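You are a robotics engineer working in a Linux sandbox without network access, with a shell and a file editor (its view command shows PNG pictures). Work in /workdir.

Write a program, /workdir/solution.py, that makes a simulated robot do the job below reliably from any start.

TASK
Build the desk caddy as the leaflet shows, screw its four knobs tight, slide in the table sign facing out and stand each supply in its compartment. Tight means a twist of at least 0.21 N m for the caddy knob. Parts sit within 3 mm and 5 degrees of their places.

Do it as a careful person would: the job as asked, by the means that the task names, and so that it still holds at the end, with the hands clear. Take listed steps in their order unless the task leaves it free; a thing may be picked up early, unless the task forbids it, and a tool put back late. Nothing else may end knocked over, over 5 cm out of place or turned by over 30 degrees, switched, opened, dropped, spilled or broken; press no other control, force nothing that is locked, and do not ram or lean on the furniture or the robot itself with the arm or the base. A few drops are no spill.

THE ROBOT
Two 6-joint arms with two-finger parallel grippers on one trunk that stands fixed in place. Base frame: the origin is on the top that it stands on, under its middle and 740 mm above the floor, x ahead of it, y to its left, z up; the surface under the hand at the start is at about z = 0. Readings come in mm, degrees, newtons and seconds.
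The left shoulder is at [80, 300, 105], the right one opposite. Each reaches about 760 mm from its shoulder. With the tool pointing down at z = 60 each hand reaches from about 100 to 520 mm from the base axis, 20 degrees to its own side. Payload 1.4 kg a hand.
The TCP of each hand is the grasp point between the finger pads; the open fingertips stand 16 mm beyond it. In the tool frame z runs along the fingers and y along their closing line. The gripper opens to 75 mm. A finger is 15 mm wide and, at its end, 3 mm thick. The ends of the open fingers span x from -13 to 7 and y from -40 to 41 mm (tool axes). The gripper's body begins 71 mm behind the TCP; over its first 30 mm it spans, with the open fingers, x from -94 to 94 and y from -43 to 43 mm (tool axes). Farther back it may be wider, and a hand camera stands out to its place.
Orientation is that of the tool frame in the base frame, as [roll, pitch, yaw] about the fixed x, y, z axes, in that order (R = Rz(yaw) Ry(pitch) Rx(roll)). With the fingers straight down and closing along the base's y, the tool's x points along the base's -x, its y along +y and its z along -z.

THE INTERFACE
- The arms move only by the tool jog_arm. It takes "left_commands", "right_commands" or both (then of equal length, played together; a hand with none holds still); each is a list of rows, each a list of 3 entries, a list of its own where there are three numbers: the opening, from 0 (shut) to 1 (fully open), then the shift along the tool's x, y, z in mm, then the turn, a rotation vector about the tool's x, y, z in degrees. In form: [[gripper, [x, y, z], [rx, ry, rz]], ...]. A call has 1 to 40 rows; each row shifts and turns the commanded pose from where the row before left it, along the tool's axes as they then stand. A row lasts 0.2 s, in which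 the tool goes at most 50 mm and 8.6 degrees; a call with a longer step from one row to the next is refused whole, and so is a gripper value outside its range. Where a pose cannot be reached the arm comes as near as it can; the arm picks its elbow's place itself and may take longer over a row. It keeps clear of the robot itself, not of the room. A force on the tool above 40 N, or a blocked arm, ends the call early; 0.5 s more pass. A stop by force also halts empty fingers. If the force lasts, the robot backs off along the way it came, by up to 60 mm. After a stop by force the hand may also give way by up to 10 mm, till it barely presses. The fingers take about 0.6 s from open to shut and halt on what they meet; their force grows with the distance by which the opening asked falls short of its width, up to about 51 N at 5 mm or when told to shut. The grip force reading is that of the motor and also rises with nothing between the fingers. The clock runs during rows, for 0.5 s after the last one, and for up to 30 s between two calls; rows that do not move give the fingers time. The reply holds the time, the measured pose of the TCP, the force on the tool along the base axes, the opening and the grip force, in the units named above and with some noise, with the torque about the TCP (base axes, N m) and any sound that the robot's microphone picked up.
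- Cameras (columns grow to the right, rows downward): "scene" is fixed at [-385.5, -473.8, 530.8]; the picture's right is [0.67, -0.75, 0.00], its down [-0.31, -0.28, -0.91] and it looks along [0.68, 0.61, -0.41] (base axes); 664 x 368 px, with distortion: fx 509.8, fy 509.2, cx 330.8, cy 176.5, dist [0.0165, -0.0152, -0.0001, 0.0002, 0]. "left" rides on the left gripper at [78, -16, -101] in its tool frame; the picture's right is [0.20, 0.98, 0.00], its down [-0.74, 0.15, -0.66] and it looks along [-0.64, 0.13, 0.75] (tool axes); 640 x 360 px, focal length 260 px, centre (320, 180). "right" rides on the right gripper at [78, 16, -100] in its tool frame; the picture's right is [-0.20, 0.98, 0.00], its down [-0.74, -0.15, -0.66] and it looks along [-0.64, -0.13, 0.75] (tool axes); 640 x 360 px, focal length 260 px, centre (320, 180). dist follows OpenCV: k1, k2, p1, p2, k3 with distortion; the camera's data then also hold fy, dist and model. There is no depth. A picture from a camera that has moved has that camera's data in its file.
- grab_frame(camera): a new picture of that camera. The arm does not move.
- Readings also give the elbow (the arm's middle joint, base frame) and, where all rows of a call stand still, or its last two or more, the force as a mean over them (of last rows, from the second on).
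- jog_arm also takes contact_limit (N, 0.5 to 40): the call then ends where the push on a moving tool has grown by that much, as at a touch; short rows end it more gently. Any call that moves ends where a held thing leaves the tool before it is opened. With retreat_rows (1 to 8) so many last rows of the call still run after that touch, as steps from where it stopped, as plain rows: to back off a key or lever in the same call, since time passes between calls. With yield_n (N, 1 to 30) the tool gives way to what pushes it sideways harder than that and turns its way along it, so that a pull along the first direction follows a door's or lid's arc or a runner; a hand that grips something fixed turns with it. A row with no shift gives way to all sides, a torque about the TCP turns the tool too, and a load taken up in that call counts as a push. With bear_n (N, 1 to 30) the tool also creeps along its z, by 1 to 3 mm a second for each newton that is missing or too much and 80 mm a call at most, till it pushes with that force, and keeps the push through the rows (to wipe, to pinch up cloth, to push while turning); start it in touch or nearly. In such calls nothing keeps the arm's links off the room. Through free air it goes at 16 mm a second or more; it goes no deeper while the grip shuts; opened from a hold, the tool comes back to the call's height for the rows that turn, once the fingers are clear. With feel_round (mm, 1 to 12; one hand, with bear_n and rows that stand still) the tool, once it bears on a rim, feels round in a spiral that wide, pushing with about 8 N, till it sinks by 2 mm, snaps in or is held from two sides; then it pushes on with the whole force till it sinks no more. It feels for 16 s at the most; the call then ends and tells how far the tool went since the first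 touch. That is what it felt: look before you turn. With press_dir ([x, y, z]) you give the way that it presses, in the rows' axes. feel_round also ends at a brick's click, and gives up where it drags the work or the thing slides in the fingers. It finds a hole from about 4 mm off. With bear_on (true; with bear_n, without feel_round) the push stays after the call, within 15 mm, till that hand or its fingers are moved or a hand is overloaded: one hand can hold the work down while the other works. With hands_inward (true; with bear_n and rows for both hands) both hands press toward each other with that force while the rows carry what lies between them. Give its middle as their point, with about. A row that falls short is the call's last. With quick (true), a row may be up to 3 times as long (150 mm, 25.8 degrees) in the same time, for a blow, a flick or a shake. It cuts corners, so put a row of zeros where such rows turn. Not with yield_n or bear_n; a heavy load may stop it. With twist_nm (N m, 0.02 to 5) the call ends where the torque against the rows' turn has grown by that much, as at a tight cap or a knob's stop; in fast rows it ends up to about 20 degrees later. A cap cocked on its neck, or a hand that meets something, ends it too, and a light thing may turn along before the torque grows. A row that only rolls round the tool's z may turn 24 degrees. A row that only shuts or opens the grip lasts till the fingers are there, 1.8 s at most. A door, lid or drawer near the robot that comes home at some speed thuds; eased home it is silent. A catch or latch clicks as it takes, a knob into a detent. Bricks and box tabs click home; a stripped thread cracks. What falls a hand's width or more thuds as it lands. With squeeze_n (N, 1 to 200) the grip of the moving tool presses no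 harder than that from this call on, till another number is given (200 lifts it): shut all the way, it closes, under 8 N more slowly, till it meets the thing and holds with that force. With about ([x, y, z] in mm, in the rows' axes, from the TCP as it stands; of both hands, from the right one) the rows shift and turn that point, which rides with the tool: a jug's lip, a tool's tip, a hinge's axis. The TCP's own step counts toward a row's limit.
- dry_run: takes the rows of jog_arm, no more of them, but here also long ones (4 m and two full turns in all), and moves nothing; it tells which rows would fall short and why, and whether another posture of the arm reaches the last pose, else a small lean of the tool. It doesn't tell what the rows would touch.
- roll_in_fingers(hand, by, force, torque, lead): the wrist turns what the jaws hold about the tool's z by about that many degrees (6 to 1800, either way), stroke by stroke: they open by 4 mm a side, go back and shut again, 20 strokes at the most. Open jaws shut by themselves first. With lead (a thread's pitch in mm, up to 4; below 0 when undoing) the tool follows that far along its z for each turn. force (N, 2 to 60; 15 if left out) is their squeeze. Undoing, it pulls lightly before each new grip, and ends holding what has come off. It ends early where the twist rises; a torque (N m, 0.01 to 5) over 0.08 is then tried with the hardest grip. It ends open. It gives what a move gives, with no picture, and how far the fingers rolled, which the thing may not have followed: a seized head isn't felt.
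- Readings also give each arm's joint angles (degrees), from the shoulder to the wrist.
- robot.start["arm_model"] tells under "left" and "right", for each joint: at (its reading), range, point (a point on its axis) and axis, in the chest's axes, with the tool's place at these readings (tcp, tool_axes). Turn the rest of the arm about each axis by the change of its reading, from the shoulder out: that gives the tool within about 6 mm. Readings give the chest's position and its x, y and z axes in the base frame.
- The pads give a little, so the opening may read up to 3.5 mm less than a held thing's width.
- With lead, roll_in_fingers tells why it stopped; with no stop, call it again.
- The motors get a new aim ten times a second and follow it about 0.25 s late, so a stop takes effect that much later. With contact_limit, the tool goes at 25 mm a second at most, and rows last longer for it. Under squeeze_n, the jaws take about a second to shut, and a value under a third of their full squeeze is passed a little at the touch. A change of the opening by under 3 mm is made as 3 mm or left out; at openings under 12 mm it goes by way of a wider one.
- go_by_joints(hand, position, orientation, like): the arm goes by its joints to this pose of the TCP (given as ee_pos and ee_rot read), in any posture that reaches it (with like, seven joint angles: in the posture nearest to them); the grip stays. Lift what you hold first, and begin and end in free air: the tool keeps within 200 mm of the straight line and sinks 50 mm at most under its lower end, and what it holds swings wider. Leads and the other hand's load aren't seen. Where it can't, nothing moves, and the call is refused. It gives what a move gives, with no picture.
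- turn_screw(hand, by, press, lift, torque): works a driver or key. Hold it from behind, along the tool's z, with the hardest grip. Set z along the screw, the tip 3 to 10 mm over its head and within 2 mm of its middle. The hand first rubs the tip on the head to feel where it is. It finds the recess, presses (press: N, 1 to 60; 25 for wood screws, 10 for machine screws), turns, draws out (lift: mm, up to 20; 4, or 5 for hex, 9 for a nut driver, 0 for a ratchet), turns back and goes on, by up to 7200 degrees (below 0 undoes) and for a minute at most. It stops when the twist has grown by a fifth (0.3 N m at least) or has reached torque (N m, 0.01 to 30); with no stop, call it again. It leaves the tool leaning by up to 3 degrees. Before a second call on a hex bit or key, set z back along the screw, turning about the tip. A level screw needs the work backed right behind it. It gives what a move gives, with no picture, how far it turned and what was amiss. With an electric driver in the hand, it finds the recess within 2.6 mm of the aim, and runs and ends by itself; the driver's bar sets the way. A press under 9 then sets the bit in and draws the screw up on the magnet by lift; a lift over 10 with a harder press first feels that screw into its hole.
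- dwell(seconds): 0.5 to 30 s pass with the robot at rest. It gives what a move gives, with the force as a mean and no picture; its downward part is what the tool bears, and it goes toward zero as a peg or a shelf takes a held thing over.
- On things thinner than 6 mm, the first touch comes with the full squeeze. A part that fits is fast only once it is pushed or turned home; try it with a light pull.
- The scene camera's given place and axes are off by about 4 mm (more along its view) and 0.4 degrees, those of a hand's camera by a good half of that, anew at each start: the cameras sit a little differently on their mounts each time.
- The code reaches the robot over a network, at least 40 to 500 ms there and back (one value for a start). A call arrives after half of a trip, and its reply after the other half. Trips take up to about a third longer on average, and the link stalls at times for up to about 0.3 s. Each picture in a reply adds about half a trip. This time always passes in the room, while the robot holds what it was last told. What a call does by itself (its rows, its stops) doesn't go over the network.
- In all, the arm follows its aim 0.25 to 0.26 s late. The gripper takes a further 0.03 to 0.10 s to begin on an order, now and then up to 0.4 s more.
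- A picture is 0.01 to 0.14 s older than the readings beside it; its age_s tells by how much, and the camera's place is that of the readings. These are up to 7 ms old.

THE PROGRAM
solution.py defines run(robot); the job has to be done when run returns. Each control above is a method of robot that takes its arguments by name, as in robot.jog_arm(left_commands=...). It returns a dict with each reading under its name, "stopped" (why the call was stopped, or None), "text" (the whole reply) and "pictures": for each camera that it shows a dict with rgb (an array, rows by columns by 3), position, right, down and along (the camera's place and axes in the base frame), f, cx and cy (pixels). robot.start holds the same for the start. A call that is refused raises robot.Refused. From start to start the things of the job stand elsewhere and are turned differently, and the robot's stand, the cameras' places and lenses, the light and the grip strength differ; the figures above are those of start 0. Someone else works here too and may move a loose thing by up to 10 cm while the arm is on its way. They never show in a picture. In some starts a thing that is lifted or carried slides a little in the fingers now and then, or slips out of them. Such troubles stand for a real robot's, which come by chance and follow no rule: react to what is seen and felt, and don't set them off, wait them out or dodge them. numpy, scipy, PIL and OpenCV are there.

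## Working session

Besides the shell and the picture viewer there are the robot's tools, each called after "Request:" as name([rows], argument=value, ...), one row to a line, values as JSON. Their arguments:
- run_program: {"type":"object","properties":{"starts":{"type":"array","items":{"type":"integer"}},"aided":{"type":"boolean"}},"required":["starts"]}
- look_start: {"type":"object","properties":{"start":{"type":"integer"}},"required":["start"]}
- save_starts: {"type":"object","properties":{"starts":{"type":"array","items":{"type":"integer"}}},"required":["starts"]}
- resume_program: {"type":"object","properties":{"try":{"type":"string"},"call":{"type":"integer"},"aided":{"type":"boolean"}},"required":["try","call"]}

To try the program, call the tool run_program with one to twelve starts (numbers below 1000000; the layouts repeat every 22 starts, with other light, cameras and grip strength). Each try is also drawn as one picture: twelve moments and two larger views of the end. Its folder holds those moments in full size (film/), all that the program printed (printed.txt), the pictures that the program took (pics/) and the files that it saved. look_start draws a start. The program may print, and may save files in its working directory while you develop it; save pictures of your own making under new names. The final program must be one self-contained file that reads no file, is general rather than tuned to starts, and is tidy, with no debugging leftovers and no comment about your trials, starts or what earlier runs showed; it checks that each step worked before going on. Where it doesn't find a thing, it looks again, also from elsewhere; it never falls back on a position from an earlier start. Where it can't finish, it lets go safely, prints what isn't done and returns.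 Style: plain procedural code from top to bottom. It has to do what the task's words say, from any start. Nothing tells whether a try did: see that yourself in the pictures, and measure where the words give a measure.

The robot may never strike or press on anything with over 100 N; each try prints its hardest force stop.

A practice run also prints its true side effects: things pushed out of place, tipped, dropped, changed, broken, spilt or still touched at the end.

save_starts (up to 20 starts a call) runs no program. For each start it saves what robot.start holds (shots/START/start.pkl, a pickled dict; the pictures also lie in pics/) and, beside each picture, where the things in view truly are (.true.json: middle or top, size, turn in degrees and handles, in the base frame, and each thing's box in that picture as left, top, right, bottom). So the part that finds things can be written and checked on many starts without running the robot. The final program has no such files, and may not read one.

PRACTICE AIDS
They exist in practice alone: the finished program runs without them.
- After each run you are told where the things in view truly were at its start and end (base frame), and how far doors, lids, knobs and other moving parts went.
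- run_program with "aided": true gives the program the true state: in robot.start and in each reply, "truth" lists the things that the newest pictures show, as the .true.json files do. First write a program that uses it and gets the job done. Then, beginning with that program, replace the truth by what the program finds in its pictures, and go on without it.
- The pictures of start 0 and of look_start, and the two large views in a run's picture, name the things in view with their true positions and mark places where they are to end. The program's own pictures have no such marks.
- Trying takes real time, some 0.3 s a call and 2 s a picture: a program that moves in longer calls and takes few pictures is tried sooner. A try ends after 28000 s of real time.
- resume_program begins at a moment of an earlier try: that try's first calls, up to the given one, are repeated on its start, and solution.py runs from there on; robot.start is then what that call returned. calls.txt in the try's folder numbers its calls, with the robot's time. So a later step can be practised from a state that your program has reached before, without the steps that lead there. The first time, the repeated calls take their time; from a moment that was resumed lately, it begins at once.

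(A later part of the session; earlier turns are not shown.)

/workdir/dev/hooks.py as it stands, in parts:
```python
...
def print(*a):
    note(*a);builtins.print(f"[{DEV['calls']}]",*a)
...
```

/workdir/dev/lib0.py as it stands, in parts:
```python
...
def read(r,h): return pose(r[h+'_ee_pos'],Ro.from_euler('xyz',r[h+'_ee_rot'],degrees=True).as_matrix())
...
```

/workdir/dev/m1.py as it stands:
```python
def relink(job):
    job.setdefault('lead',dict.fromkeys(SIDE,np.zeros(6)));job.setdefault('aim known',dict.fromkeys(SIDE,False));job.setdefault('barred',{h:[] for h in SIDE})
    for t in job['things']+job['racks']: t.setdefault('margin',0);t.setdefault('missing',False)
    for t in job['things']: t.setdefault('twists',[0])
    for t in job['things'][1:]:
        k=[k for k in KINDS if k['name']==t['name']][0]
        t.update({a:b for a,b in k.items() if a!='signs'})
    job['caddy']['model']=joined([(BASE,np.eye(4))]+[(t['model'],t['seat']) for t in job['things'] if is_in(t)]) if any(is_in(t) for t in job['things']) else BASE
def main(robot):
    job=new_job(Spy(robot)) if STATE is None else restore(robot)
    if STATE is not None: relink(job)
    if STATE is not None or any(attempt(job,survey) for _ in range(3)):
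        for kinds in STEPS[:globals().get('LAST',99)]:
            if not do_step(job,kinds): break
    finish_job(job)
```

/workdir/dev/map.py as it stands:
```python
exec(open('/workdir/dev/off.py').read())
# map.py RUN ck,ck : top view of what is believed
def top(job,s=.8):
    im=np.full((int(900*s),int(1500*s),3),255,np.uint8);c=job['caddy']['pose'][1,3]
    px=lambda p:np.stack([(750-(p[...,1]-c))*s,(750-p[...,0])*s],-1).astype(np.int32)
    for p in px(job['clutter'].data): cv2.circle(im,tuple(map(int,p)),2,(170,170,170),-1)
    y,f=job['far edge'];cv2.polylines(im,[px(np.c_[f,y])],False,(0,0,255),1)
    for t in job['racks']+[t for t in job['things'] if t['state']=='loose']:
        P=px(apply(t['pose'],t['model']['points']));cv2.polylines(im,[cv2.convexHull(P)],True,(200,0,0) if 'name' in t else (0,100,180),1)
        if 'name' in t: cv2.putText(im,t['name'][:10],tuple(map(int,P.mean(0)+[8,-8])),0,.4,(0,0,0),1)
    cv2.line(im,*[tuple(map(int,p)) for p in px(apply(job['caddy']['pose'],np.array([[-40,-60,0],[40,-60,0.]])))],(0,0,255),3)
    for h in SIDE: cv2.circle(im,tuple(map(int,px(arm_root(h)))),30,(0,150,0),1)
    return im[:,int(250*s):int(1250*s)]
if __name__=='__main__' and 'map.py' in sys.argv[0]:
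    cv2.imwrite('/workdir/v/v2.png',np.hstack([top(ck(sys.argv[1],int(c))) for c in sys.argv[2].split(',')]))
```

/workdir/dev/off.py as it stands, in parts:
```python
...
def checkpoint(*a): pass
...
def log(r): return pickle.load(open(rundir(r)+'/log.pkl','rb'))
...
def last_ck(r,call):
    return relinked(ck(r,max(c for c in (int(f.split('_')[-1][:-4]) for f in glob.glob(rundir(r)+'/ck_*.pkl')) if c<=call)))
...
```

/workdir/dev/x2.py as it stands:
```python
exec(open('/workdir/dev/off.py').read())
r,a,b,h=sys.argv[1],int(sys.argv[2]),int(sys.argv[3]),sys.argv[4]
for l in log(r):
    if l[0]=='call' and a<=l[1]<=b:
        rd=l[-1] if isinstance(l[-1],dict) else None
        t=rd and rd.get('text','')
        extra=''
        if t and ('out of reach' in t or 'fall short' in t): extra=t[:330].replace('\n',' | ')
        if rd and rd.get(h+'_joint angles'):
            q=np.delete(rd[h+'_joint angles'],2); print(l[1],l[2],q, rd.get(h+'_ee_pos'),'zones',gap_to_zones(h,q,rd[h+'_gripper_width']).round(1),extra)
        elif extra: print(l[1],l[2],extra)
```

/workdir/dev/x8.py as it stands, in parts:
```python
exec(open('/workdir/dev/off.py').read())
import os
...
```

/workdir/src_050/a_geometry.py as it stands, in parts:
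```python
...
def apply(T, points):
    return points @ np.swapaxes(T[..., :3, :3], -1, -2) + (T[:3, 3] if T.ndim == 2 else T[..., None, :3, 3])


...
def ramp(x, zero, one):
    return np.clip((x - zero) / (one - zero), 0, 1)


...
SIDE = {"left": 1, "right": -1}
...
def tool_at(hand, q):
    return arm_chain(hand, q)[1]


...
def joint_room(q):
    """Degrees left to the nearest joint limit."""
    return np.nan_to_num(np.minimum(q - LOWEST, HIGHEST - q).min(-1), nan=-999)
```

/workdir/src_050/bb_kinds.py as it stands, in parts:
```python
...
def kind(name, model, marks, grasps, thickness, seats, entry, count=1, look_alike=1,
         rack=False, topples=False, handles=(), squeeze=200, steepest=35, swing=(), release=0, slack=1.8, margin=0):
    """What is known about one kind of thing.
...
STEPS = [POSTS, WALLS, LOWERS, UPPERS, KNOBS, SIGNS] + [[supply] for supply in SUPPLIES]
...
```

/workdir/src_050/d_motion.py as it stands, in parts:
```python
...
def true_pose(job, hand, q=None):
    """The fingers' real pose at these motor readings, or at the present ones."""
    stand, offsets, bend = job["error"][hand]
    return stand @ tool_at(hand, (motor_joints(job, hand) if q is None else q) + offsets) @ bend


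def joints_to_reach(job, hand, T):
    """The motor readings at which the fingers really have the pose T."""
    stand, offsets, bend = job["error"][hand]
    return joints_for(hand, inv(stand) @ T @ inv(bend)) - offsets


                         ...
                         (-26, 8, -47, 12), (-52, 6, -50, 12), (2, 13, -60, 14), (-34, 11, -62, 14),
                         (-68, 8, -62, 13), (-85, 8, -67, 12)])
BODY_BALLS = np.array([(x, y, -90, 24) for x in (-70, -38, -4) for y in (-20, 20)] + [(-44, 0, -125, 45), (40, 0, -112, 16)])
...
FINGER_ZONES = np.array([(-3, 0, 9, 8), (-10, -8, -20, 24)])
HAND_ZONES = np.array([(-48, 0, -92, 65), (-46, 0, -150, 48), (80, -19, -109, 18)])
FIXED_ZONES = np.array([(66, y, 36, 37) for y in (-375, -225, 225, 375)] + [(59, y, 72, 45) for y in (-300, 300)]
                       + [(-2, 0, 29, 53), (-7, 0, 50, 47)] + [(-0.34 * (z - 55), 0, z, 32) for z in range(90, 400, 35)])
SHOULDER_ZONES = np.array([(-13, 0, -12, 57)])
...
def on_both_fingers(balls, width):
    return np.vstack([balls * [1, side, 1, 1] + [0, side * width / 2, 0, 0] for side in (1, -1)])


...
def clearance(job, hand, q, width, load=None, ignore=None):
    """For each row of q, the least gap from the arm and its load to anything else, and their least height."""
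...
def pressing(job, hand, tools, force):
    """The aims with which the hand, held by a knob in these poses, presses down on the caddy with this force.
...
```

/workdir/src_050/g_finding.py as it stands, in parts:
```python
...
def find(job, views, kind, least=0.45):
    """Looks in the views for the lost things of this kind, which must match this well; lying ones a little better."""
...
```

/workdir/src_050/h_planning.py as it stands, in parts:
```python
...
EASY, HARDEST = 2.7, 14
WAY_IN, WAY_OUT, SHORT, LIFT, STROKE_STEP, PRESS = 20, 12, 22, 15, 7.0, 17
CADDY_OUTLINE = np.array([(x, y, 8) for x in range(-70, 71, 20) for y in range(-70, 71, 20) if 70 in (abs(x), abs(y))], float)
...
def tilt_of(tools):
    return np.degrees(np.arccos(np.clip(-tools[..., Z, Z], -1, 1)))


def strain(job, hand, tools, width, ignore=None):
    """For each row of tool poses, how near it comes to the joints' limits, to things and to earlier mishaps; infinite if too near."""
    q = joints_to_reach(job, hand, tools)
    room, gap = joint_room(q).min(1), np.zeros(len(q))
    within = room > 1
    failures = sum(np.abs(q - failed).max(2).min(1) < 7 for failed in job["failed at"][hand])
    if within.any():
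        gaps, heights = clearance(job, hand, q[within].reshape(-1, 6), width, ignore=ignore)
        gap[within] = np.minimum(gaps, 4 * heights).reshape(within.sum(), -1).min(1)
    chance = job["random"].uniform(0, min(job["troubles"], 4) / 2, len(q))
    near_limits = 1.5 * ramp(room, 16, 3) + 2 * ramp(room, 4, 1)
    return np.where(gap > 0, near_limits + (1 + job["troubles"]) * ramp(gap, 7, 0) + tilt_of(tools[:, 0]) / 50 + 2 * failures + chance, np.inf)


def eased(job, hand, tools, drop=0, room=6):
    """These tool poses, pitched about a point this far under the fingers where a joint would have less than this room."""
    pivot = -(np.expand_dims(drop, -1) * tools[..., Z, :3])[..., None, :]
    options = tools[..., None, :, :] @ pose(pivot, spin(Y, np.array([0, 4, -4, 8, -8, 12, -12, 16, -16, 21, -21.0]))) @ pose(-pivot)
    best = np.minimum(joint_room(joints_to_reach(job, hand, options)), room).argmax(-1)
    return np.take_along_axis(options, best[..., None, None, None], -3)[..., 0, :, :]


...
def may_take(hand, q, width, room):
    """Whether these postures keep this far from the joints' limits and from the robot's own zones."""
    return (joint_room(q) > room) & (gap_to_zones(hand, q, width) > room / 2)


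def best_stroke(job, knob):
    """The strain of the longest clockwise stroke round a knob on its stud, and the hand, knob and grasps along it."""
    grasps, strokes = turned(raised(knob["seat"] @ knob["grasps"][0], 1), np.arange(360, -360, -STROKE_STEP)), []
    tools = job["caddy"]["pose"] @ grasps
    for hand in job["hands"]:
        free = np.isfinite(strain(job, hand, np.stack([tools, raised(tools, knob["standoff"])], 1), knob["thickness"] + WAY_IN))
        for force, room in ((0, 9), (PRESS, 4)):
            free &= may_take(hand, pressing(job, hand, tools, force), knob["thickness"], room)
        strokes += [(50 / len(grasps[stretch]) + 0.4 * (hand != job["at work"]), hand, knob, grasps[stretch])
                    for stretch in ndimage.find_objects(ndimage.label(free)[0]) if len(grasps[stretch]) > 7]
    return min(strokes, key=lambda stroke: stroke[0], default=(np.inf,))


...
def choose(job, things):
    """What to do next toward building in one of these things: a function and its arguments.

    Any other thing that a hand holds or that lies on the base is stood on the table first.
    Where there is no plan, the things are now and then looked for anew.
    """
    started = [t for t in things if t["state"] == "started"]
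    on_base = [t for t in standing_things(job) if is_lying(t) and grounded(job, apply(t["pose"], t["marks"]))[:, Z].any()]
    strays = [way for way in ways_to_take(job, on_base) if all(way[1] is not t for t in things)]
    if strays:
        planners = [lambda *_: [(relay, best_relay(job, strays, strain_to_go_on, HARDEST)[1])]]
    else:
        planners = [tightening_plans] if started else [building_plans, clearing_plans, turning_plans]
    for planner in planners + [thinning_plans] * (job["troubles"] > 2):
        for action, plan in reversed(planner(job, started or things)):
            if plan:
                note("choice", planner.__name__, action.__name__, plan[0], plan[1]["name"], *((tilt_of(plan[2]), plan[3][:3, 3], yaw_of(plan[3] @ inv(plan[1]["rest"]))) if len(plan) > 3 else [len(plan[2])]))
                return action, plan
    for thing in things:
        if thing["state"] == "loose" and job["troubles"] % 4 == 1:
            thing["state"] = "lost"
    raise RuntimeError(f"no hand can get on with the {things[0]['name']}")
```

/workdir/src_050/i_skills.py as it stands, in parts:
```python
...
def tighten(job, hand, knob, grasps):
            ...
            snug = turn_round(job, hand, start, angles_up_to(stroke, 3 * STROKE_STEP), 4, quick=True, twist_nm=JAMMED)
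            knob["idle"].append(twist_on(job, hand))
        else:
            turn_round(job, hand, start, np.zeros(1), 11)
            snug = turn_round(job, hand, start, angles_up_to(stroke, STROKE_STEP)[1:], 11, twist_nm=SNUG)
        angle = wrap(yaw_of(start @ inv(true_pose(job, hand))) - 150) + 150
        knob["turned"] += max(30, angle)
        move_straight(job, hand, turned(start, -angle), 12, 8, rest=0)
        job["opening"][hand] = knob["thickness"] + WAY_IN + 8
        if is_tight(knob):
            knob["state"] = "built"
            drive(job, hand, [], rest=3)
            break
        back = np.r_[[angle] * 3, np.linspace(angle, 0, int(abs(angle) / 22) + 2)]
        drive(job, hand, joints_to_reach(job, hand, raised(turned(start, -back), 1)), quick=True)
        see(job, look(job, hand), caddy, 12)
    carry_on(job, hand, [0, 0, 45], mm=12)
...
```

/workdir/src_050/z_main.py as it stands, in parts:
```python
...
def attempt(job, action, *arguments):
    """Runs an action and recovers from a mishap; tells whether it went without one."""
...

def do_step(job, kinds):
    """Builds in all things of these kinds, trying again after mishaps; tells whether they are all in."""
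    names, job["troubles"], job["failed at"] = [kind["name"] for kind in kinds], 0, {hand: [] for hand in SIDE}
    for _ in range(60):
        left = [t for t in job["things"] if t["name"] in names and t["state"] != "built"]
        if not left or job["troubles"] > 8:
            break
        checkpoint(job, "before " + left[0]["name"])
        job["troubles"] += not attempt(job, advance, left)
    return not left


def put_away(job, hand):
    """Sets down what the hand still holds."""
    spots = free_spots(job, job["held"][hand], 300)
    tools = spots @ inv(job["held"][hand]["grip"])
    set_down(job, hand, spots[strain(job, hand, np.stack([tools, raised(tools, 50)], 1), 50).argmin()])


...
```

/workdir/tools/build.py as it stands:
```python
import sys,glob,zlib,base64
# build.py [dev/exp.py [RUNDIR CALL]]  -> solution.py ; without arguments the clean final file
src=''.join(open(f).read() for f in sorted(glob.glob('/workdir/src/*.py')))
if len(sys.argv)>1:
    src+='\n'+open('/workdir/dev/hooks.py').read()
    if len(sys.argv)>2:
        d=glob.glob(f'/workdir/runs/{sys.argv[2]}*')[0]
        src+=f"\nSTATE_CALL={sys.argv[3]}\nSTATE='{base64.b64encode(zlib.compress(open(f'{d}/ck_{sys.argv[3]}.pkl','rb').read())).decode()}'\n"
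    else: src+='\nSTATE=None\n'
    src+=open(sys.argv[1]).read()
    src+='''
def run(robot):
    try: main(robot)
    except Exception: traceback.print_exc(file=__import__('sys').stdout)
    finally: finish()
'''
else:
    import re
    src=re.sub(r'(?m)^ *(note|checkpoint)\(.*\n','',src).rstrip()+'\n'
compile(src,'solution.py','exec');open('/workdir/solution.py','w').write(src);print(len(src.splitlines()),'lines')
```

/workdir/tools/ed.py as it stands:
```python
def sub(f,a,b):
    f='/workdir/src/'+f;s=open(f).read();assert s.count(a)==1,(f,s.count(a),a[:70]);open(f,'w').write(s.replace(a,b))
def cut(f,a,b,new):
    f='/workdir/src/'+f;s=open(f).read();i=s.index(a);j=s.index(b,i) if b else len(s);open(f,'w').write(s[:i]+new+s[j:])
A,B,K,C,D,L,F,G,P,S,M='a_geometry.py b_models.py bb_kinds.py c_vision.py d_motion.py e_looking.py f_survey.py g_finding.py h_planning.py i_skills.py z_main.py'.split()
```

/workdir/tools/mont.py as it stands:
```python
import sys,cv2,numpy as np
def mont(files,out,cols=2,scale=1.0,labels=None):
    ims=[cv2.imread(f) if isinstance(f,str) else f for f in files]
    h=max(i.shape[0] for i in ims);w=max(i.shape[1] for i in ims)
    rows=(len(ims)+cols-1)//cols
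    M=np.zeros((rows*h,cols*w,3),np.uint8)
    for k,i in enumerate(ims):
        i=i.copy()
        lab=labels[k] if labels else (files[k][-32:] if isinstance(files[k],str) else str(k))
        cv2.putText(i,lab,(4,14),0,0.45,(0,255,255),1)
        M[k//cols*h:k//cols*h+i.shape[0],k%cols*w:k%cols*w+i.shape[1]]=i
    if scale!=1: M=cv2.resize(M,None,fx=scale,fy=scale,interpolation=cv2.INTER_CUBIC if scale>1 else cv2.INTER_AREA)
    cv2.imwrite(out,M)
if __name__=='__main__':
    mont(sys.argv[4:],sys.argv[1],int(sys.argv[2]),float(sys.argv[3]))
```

```bash
cd /workdir && cat > dev/y1.py <<'E'
exec(open('/workdir/dev/off.py').read())
def terms(hand,q,width):
    own = np.vstack([on_both_fingers(FINGER_ZONES, width), HAND_ZONES * [1, SIDE[hand], 1, 1]])
    c = apply(tool_at(hand, q), own[:, :3])
    d=np.linalg.norm(c[:,None]-FIXED_ZONES[None,:,:3],axis=2)-own[:,3:]-FIXED_ZONES[:,3]
    i,j=np.unravel_index(d.argmin(),d.shape);return round(d.min(),1),own[i],FIXED_ZONES[j],c[i]
for r,h,calls in (('050_start387','right',(730,754,773,785,804)),('050_start390','left',(809,))):
    L={l[1]:l for l in log(r) if l[0]=='call'}
    for c in calls:
        job=last_ck(r,c);rd=L[c][-1];q=np.delete(rd[h+'_joint angles'],2);t=rd['text'];i=t.find('(row')
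        T=true_pose(job,h,q)
        qq=pressing(job,h,T[None],11)[0]
        print(c,q,terms(h,q,26),t[i:i+100].split('\n')[0]);print('     pressed',qq-q,terms(h,qq,26)[0])
E
python3 dev/y1.py
```

```text
730 [ 86.5   5.8 104.5  68.1  88.8 -53. ] (np.float64(16.8), array([-48.,   0., -92.,  65.]), array([-35.7,   0. , 160. ,  32. ]), array([ 73.81,   3.55, 190.83])) (row 1: the arm would meet the robot's body; short by 4.0 mm and 1.0 degrees)
     pressed [ 0.05  2.21  1.96 -0.16 -4.56 -0.07] 5.7
754 [ 86.2   6.1 104.3  68.8  88.6 -48.3] (np.float64(18.1), array([-48.,   0., -92.,  65.]), array([-35.7,   0. , 160. ,  32. ]), array([ 75.31,   2.98, 190.19])) (row 2: the arm would meet the robot's body; short by 6.0 mm and 1.0 degrees)
     pressed [ 0.05  2.19  1.93 -0.38 -4.36 -0.13] 7.1
773 [ 86.3   4.5 105.9  67.7  88.5 -47.1] (np.float64(17.4), array([-48.,   0., -92.,  65.]), array([-35.7,   0. , 160. ,  32. ]), array([ 74.42,  -1.41, 190.99])) (row 2: the arm would meet the robot's body; short by 8.0 mm and 2.0 degrees)
     pressed [ 0.04  2.16  1.96 -0.14 -4.16 -0.04] 7.0
785 [ 87.3   3.1 107.2  67.8  89.  -48.1] (np.float64(13.2), array([-48.,   0., -92.,  65.]), array([-35.7,   0. , 160. ,  32. ]), array([ 69.51,  -7.66, 191.82])) (row 1: the arm would meet the robot's body; short by 6.0 mm and 2.0 degrees)
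     pressed [ 0.04  2.15  2.    0.14 -4.28 -0.04] 3.5
804 [ 86.7   2.9 107.4  67.7  88.5 -46.4] (np.float64(15.6), array([-48.,   0., -92.,  65.]), array([-35.7,   0. , 160. ,  32. ]), array([ 71.97,  -8.32, 191.92])) (row 2: the arm would meet the robot's body; short by 8.0 mm and 2.0 degrees)
     pressed [ 0.04  2.13  1.99  0.05 -3.92 -0.03] 6.2
809 [ 88.6   5.9 103.5  67.2  88.8 -55.3] (np.float64(7.9), array([-48.,   0., -92.,  65.]), array([-35.7,   0. , 160. ,  32. ]), array([ 62.71,  -9.25, 194.99])) (row 10: the arm would meet the robot's body; short by 0.0 mm and 5.0 degrees)
     pressed [ 0.05  2.21  1.95 -0.23 -5.24 -0.02] -4.0
```

```bash
cd /workdir && python3 - <<'E'
exec(open('/workdir/tools/ed.py').read())
sub(D,"(-68, 8, -62, 13), (-85, 8, -67, 12)])","(-62, 12, -59, 14), (-85, 14, -60, 14)])")
sub(D,"[(-0.34 * (z - 55), 0, z, 32) for z in range(90, 400, 35)])","[(-0.34 * (z - 55), 0, z, 40 if 100 < z < 200 else 32) for z in range(90, 400, 35)])")
cut(P,"def strain(job","def eased(",'''def failures_near(job, hand, q, degrees):
    """For each row of postures, how many of the earlier mishaps were this near to one of them."""
    return sum((np.abs(q - failed).max(2).min(1) < degrees for failed in job["failed at"][hand]), np.zeros(len(q)))


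def forget_failures(job):
    job["failed at"] = {hand: [] for hand in SIDE}


def strain(job, hand, tools, width, ignore=None):
    """For each row of tool poses, how near it comes to the joints' limits, to things and to earlier mishaps; infinite if too near."""
    q = joints_to_reach(job, hand, tools)
    room, gap, failures = joint_room(q).min(1), np.zeros(len(q)), failures_near(job, hand, q, 7)
    within = (room > 1) & (failures < 3)
    if within.any():
        gaps, heights = clearance(job, hand, q[within].reshape(-1, 6), width, ignore=ignore)
        gap[within] = np.minimum(gaps, 4 * heights).reshape(within.sum(), -1).min(1)
    chance = job["random"].uniform(0, min(job["troubles"], 4) / 2, len(q))
    near_limits = 1.5 * ramp(room, 16, 3) + 2 * ramp(room, 4, 1)
    near_things = (1 + job["troubles"]) * ramp(gap, 7 + min(job["troubles"], 4), 0)
    return np.where(gap > 0, near_limits + near_things + tilt_of(tools[:, 0]) / 50 + 2 * failures + chance, np.inf)


''')
sub(P,'''        for force, room in ((0, 9), (PRESS, 4)):
            free &= may_take(hand, pressing(job, hand, tools, force), knob["thickness"], room)
''','''        for force, width, room in ((0, knob["thickness"] + WAY_BACK, 9), (PRESS, knob["thickness"], 4)):
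            q = pressing(job, hand, tools, force)
            free &= may_take(hand, q, width, room) & (failures_near(job, hand, q[:, None], 12) == 0)
''')
sub(P,"WAY_IN, WAY_OUT, SHORT, LIFT, STROKE_STEP, PRESS = 20, 12, 22, 15, 7.0, 17","WAY_IN, WAY_OUT, WAY_BACK, SHORT, LIFT, STROKE_STEP, PRESS = 20, 12, 28, 22, 15, 7.0, 17")
sub(S,'knob["thickness"] + WAY_IN + 8','knob["thickness"] + WAY_BACK')
sub(P,'''    Where there is no plan, the things are now and then looked for anew.
''','''    Where there is no plan, postures that failed are allowed again and the things are now and then looked for anew.
''')
sub(P,'''    for thing in things:
        if thing["state"] == "loose" and job["troubles"] % 4 == 1:''','''    forget_failures(job)
    for thing in things:
        if thing["state"] == "loose" and job["troubles"] % 4 == 1:''')
cut(M,"def do_step(","def put_away(",'''def build_one(job, things):
    """Builds in one of these things, trying again after mishaps; tells whether that worked."""
    job["troubles"] = 0
    forget_failures(job)
    for _ in range(60):
        checkpoint(job, "before " + things[0]["name"])
        job["troubles"] += not attempt(job, advance, things)
        if any(t["state"] == "built" for t in things):
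            return True
        if job["troubles"] > 8:
            break
    return False


def do_step(job, kinds):
    """Builds in all things of these kinds; tells whether they are all in."""
    names = [kind["name"] for kind in kinds]
    while True:
        left = [t for t in job["things"] if t["name"] in names and t["state"] != "built"]
        if not left or not build_one(job, left):
            return not left


''')
E
cat > dev/y2.py <<'E'
exec(open('/workdir/dev/off.py').read())
import time
r=sys.argv[1]
for c in map(int,sys.argv[2].split(',')):
    job=last_ck(r,c)
    if len(sys.argv)>3: job['troubles']=int(sys.argv[3])
    for kinds in STEPS:
        left=[t for t in job['things'] if t['name'] in [k['name'] for k in kinds] and t['state']!='built']
        if left: break
    t0=time.time();print('--',c,[t['name'] for t in left],'troubles',job['troubles'],{h:len(v) for h,v in job['failed at'].items()})
    try: choose(job,[t for t in left if t['state']!='lost'])
    except RuntimeError as e: print('ERR',e)
    print('   time',round(time.time()-t0,1))
E
grep "choice\|Trouble" runs/050_start392/notes.txt | awk -F'[][ ]' '$2>=1100' | cut -c1-140 | head -12;  python3 dev/y2.py 050_start392 1164,1178,1191,1219,1240
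```

```text
[1164 1862s] choice clearing_plans slide_caddy left yellow wall 10.0 [146.87 462.55   0.29] 1.14
[1178 1908s] choice building_plans slide_caddy left blue wall 10.0 [108.25 500.84   0.58] -47.55
[1191 1929s] choice building_plans build left table sign 24.92 [  0.   -58.45  38.  ] -180.0
[1195 1933s] choice building_plans build left table sign 32.89 [  0.   -58.45  38.  ] -180.0
[1204 1942s] Trouble: the hand does not settle over the table sign
[1205 1944s] choice building_plans build left table sign 24.92 [  0.   -58.45  38.  ] -180.0
[1209 1946s] choice building_plans build left table sign 32.89 [  0.   -58.45  38.  ] -180.0
[1218 1955s] Trouble: the hand does not settle over the table sign
[1219 1957s] choice building_plans build left table sign 28.14 [  0.   -58.45  38.  ] -180.0
[1223 1959s] choice building_plans build left table sign 28.14 [  0.   -58.45  38.  ] -180.0
[1227 1961s] choice building_plans build left table sign 28.14 [  0.   -58.45  38.  ] -180.0
[1231 1963s] choice building_plans build left table sign 28.14 [  0.   -58.45  38.  ] -180.0
-- 1164 ['table sign'] troubles 0 {'left': 0, 'right': 0}
direct table sign inf
choice clearing_plans slide_caddy left yellow wall 10.0 [146.87 497.55   0.29] -88.86
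   time 30.8
-- 1178 ['table sign'] troubles 0 {'left': 0, 'right': 0}
direct table sign inf
choice clearing_plans slide_caddy left blue wall 10.0 [143.25 500.84   0.58] -2.55
   time 27.8
-- 1191 ['table sign'] troubles 0 {'left': 0, 'right': 0}
direct table sign 5.64
choice building_plans build left table sign 28.14 [  0.   -58.45  38.  ] -180.0
   time 0.0
-- 1219 ['table sign'] troubles 2 {'left': 4, 'right': 0}
direct table sign 9.95
choice building_plans build left table sign 28.14 [  0.   -58.45  38.  ] -180.0
   time 0.2
-- 1240 ['table sign'] troubles 2 {'left': 9, 'right': 0}
direct table sign inf
choice clearing_plans relay right crayon tube 30.0 [381.42  71.96   0.  ] -7.02
   time 24.2
```

```bash
cd /workdir && python3 dev/map.py 050_start392 1164,1191 2>&1 | tail -3; python3 dev/x2.py 050_start392 1219 1224 left | cut -c1-500
```

```text
1219 jog_arm [-49.4  -9.9 133.4  86.6  82.8  44.6] [142.5, 317.1, 92.1] zones 0.5 
1221 jog_arm [-30.1 -19.9 130.3  86.4  91.3  62.2] [156.5, 315.3, 99.3] zones 12.9 
1223 dry_run left hand would fall short: row 3 (row 3: the arm would meet the robot's body; short by 7.0 mm and 2.0 degrees; another posture of the arm reaches the last pose)
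```

View /workdir/v/v2.png

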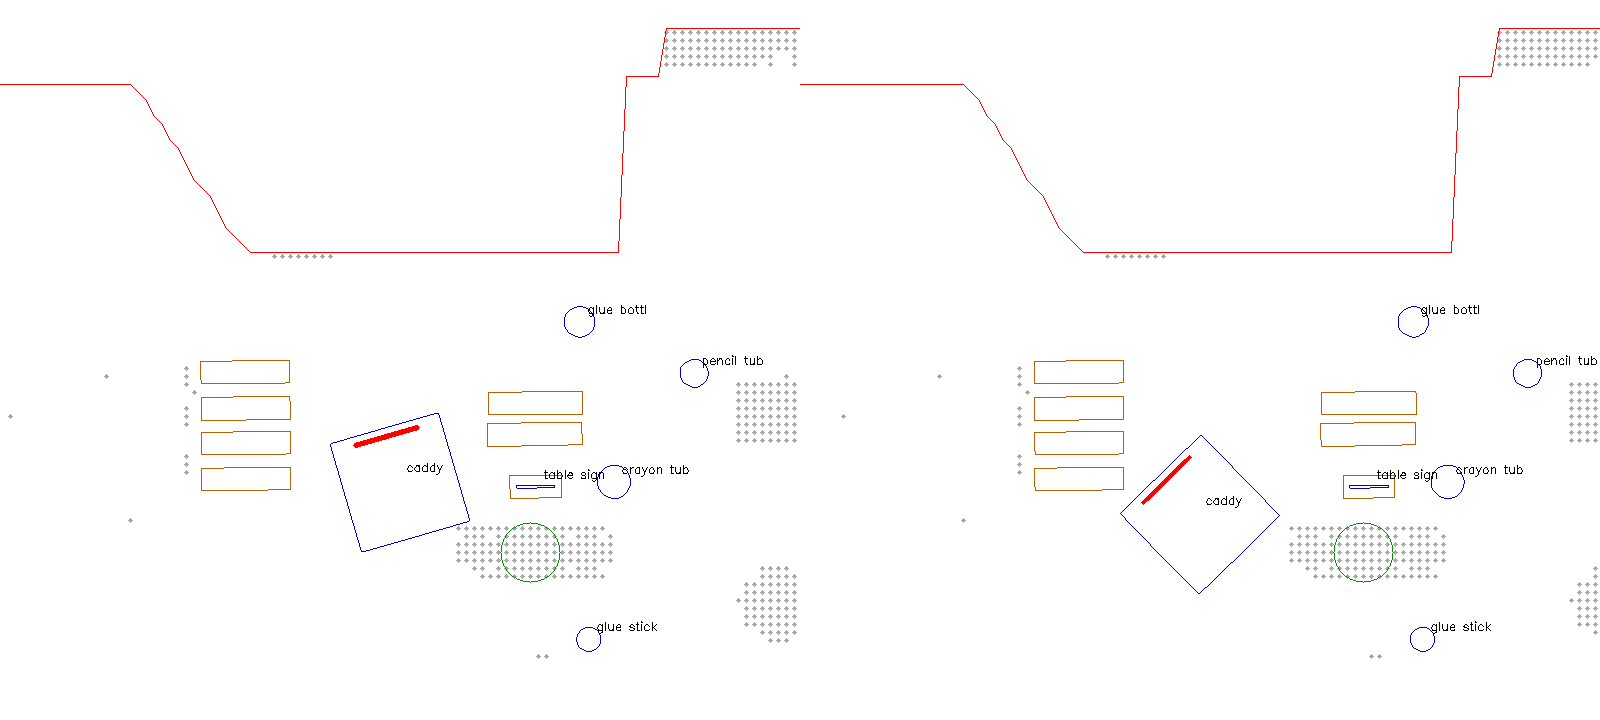

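```bash
cd /workdir && python3 - <<'E'
exec(open('/workdir/dev/off.py').read())
job=last_ck('050_start392',1240)
left=[t for t in job['things'] if t['name']=='table sign']
a,p=choose(job,left)
p[1]['pose']=p[3]
a,p=choose(job,left)
for r,c in (('050_start387',664),('050_start387',732),('050_start377',947),('050_start390',753)):
    job=last_ck(r,c);k=[t for t in job['things'] if t['state']=='started']
    s=best_stroke(job,k[0]);print(r,c,s[:2],len(s[3]) if len(s)>1 else None)
    choose(job,k)
E
```

```text
direct table sign inf
choice clearing_plans relay right crayon tube 30.0 [381.42  71.96   0.  ] -7.02
direct table sign inf
choice building_plans slide_caddy left yellow wall 10.0 [106.64 504.46   0.64] -0.69
050_start387 664 (2.0833333333333335, 'right') 24
choice tightening_plans tighten right knob 24
050_start387 732 (2.1739130434782608, 'right') 23
choice tightening_plans tighten right knob 23
050_start377 947 (5.555555555555555, 'left') 9
choice tightening_plans slide_caddy left blue wall 10.0 [233.99 238.48  -1.48] 73.72
050_start390 753 (2.0, 'left') 25
choice tightening_plans tighten left knob 25
```

```bash
cd /workdir && cp -r src src_051 && python3 tools/build.py dev/m1.py && python3 -c "import ast;ast.parse(open('solution.py').read())" && wc -l solution.py
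```

```text
2473 lines
2473 solution.py
```

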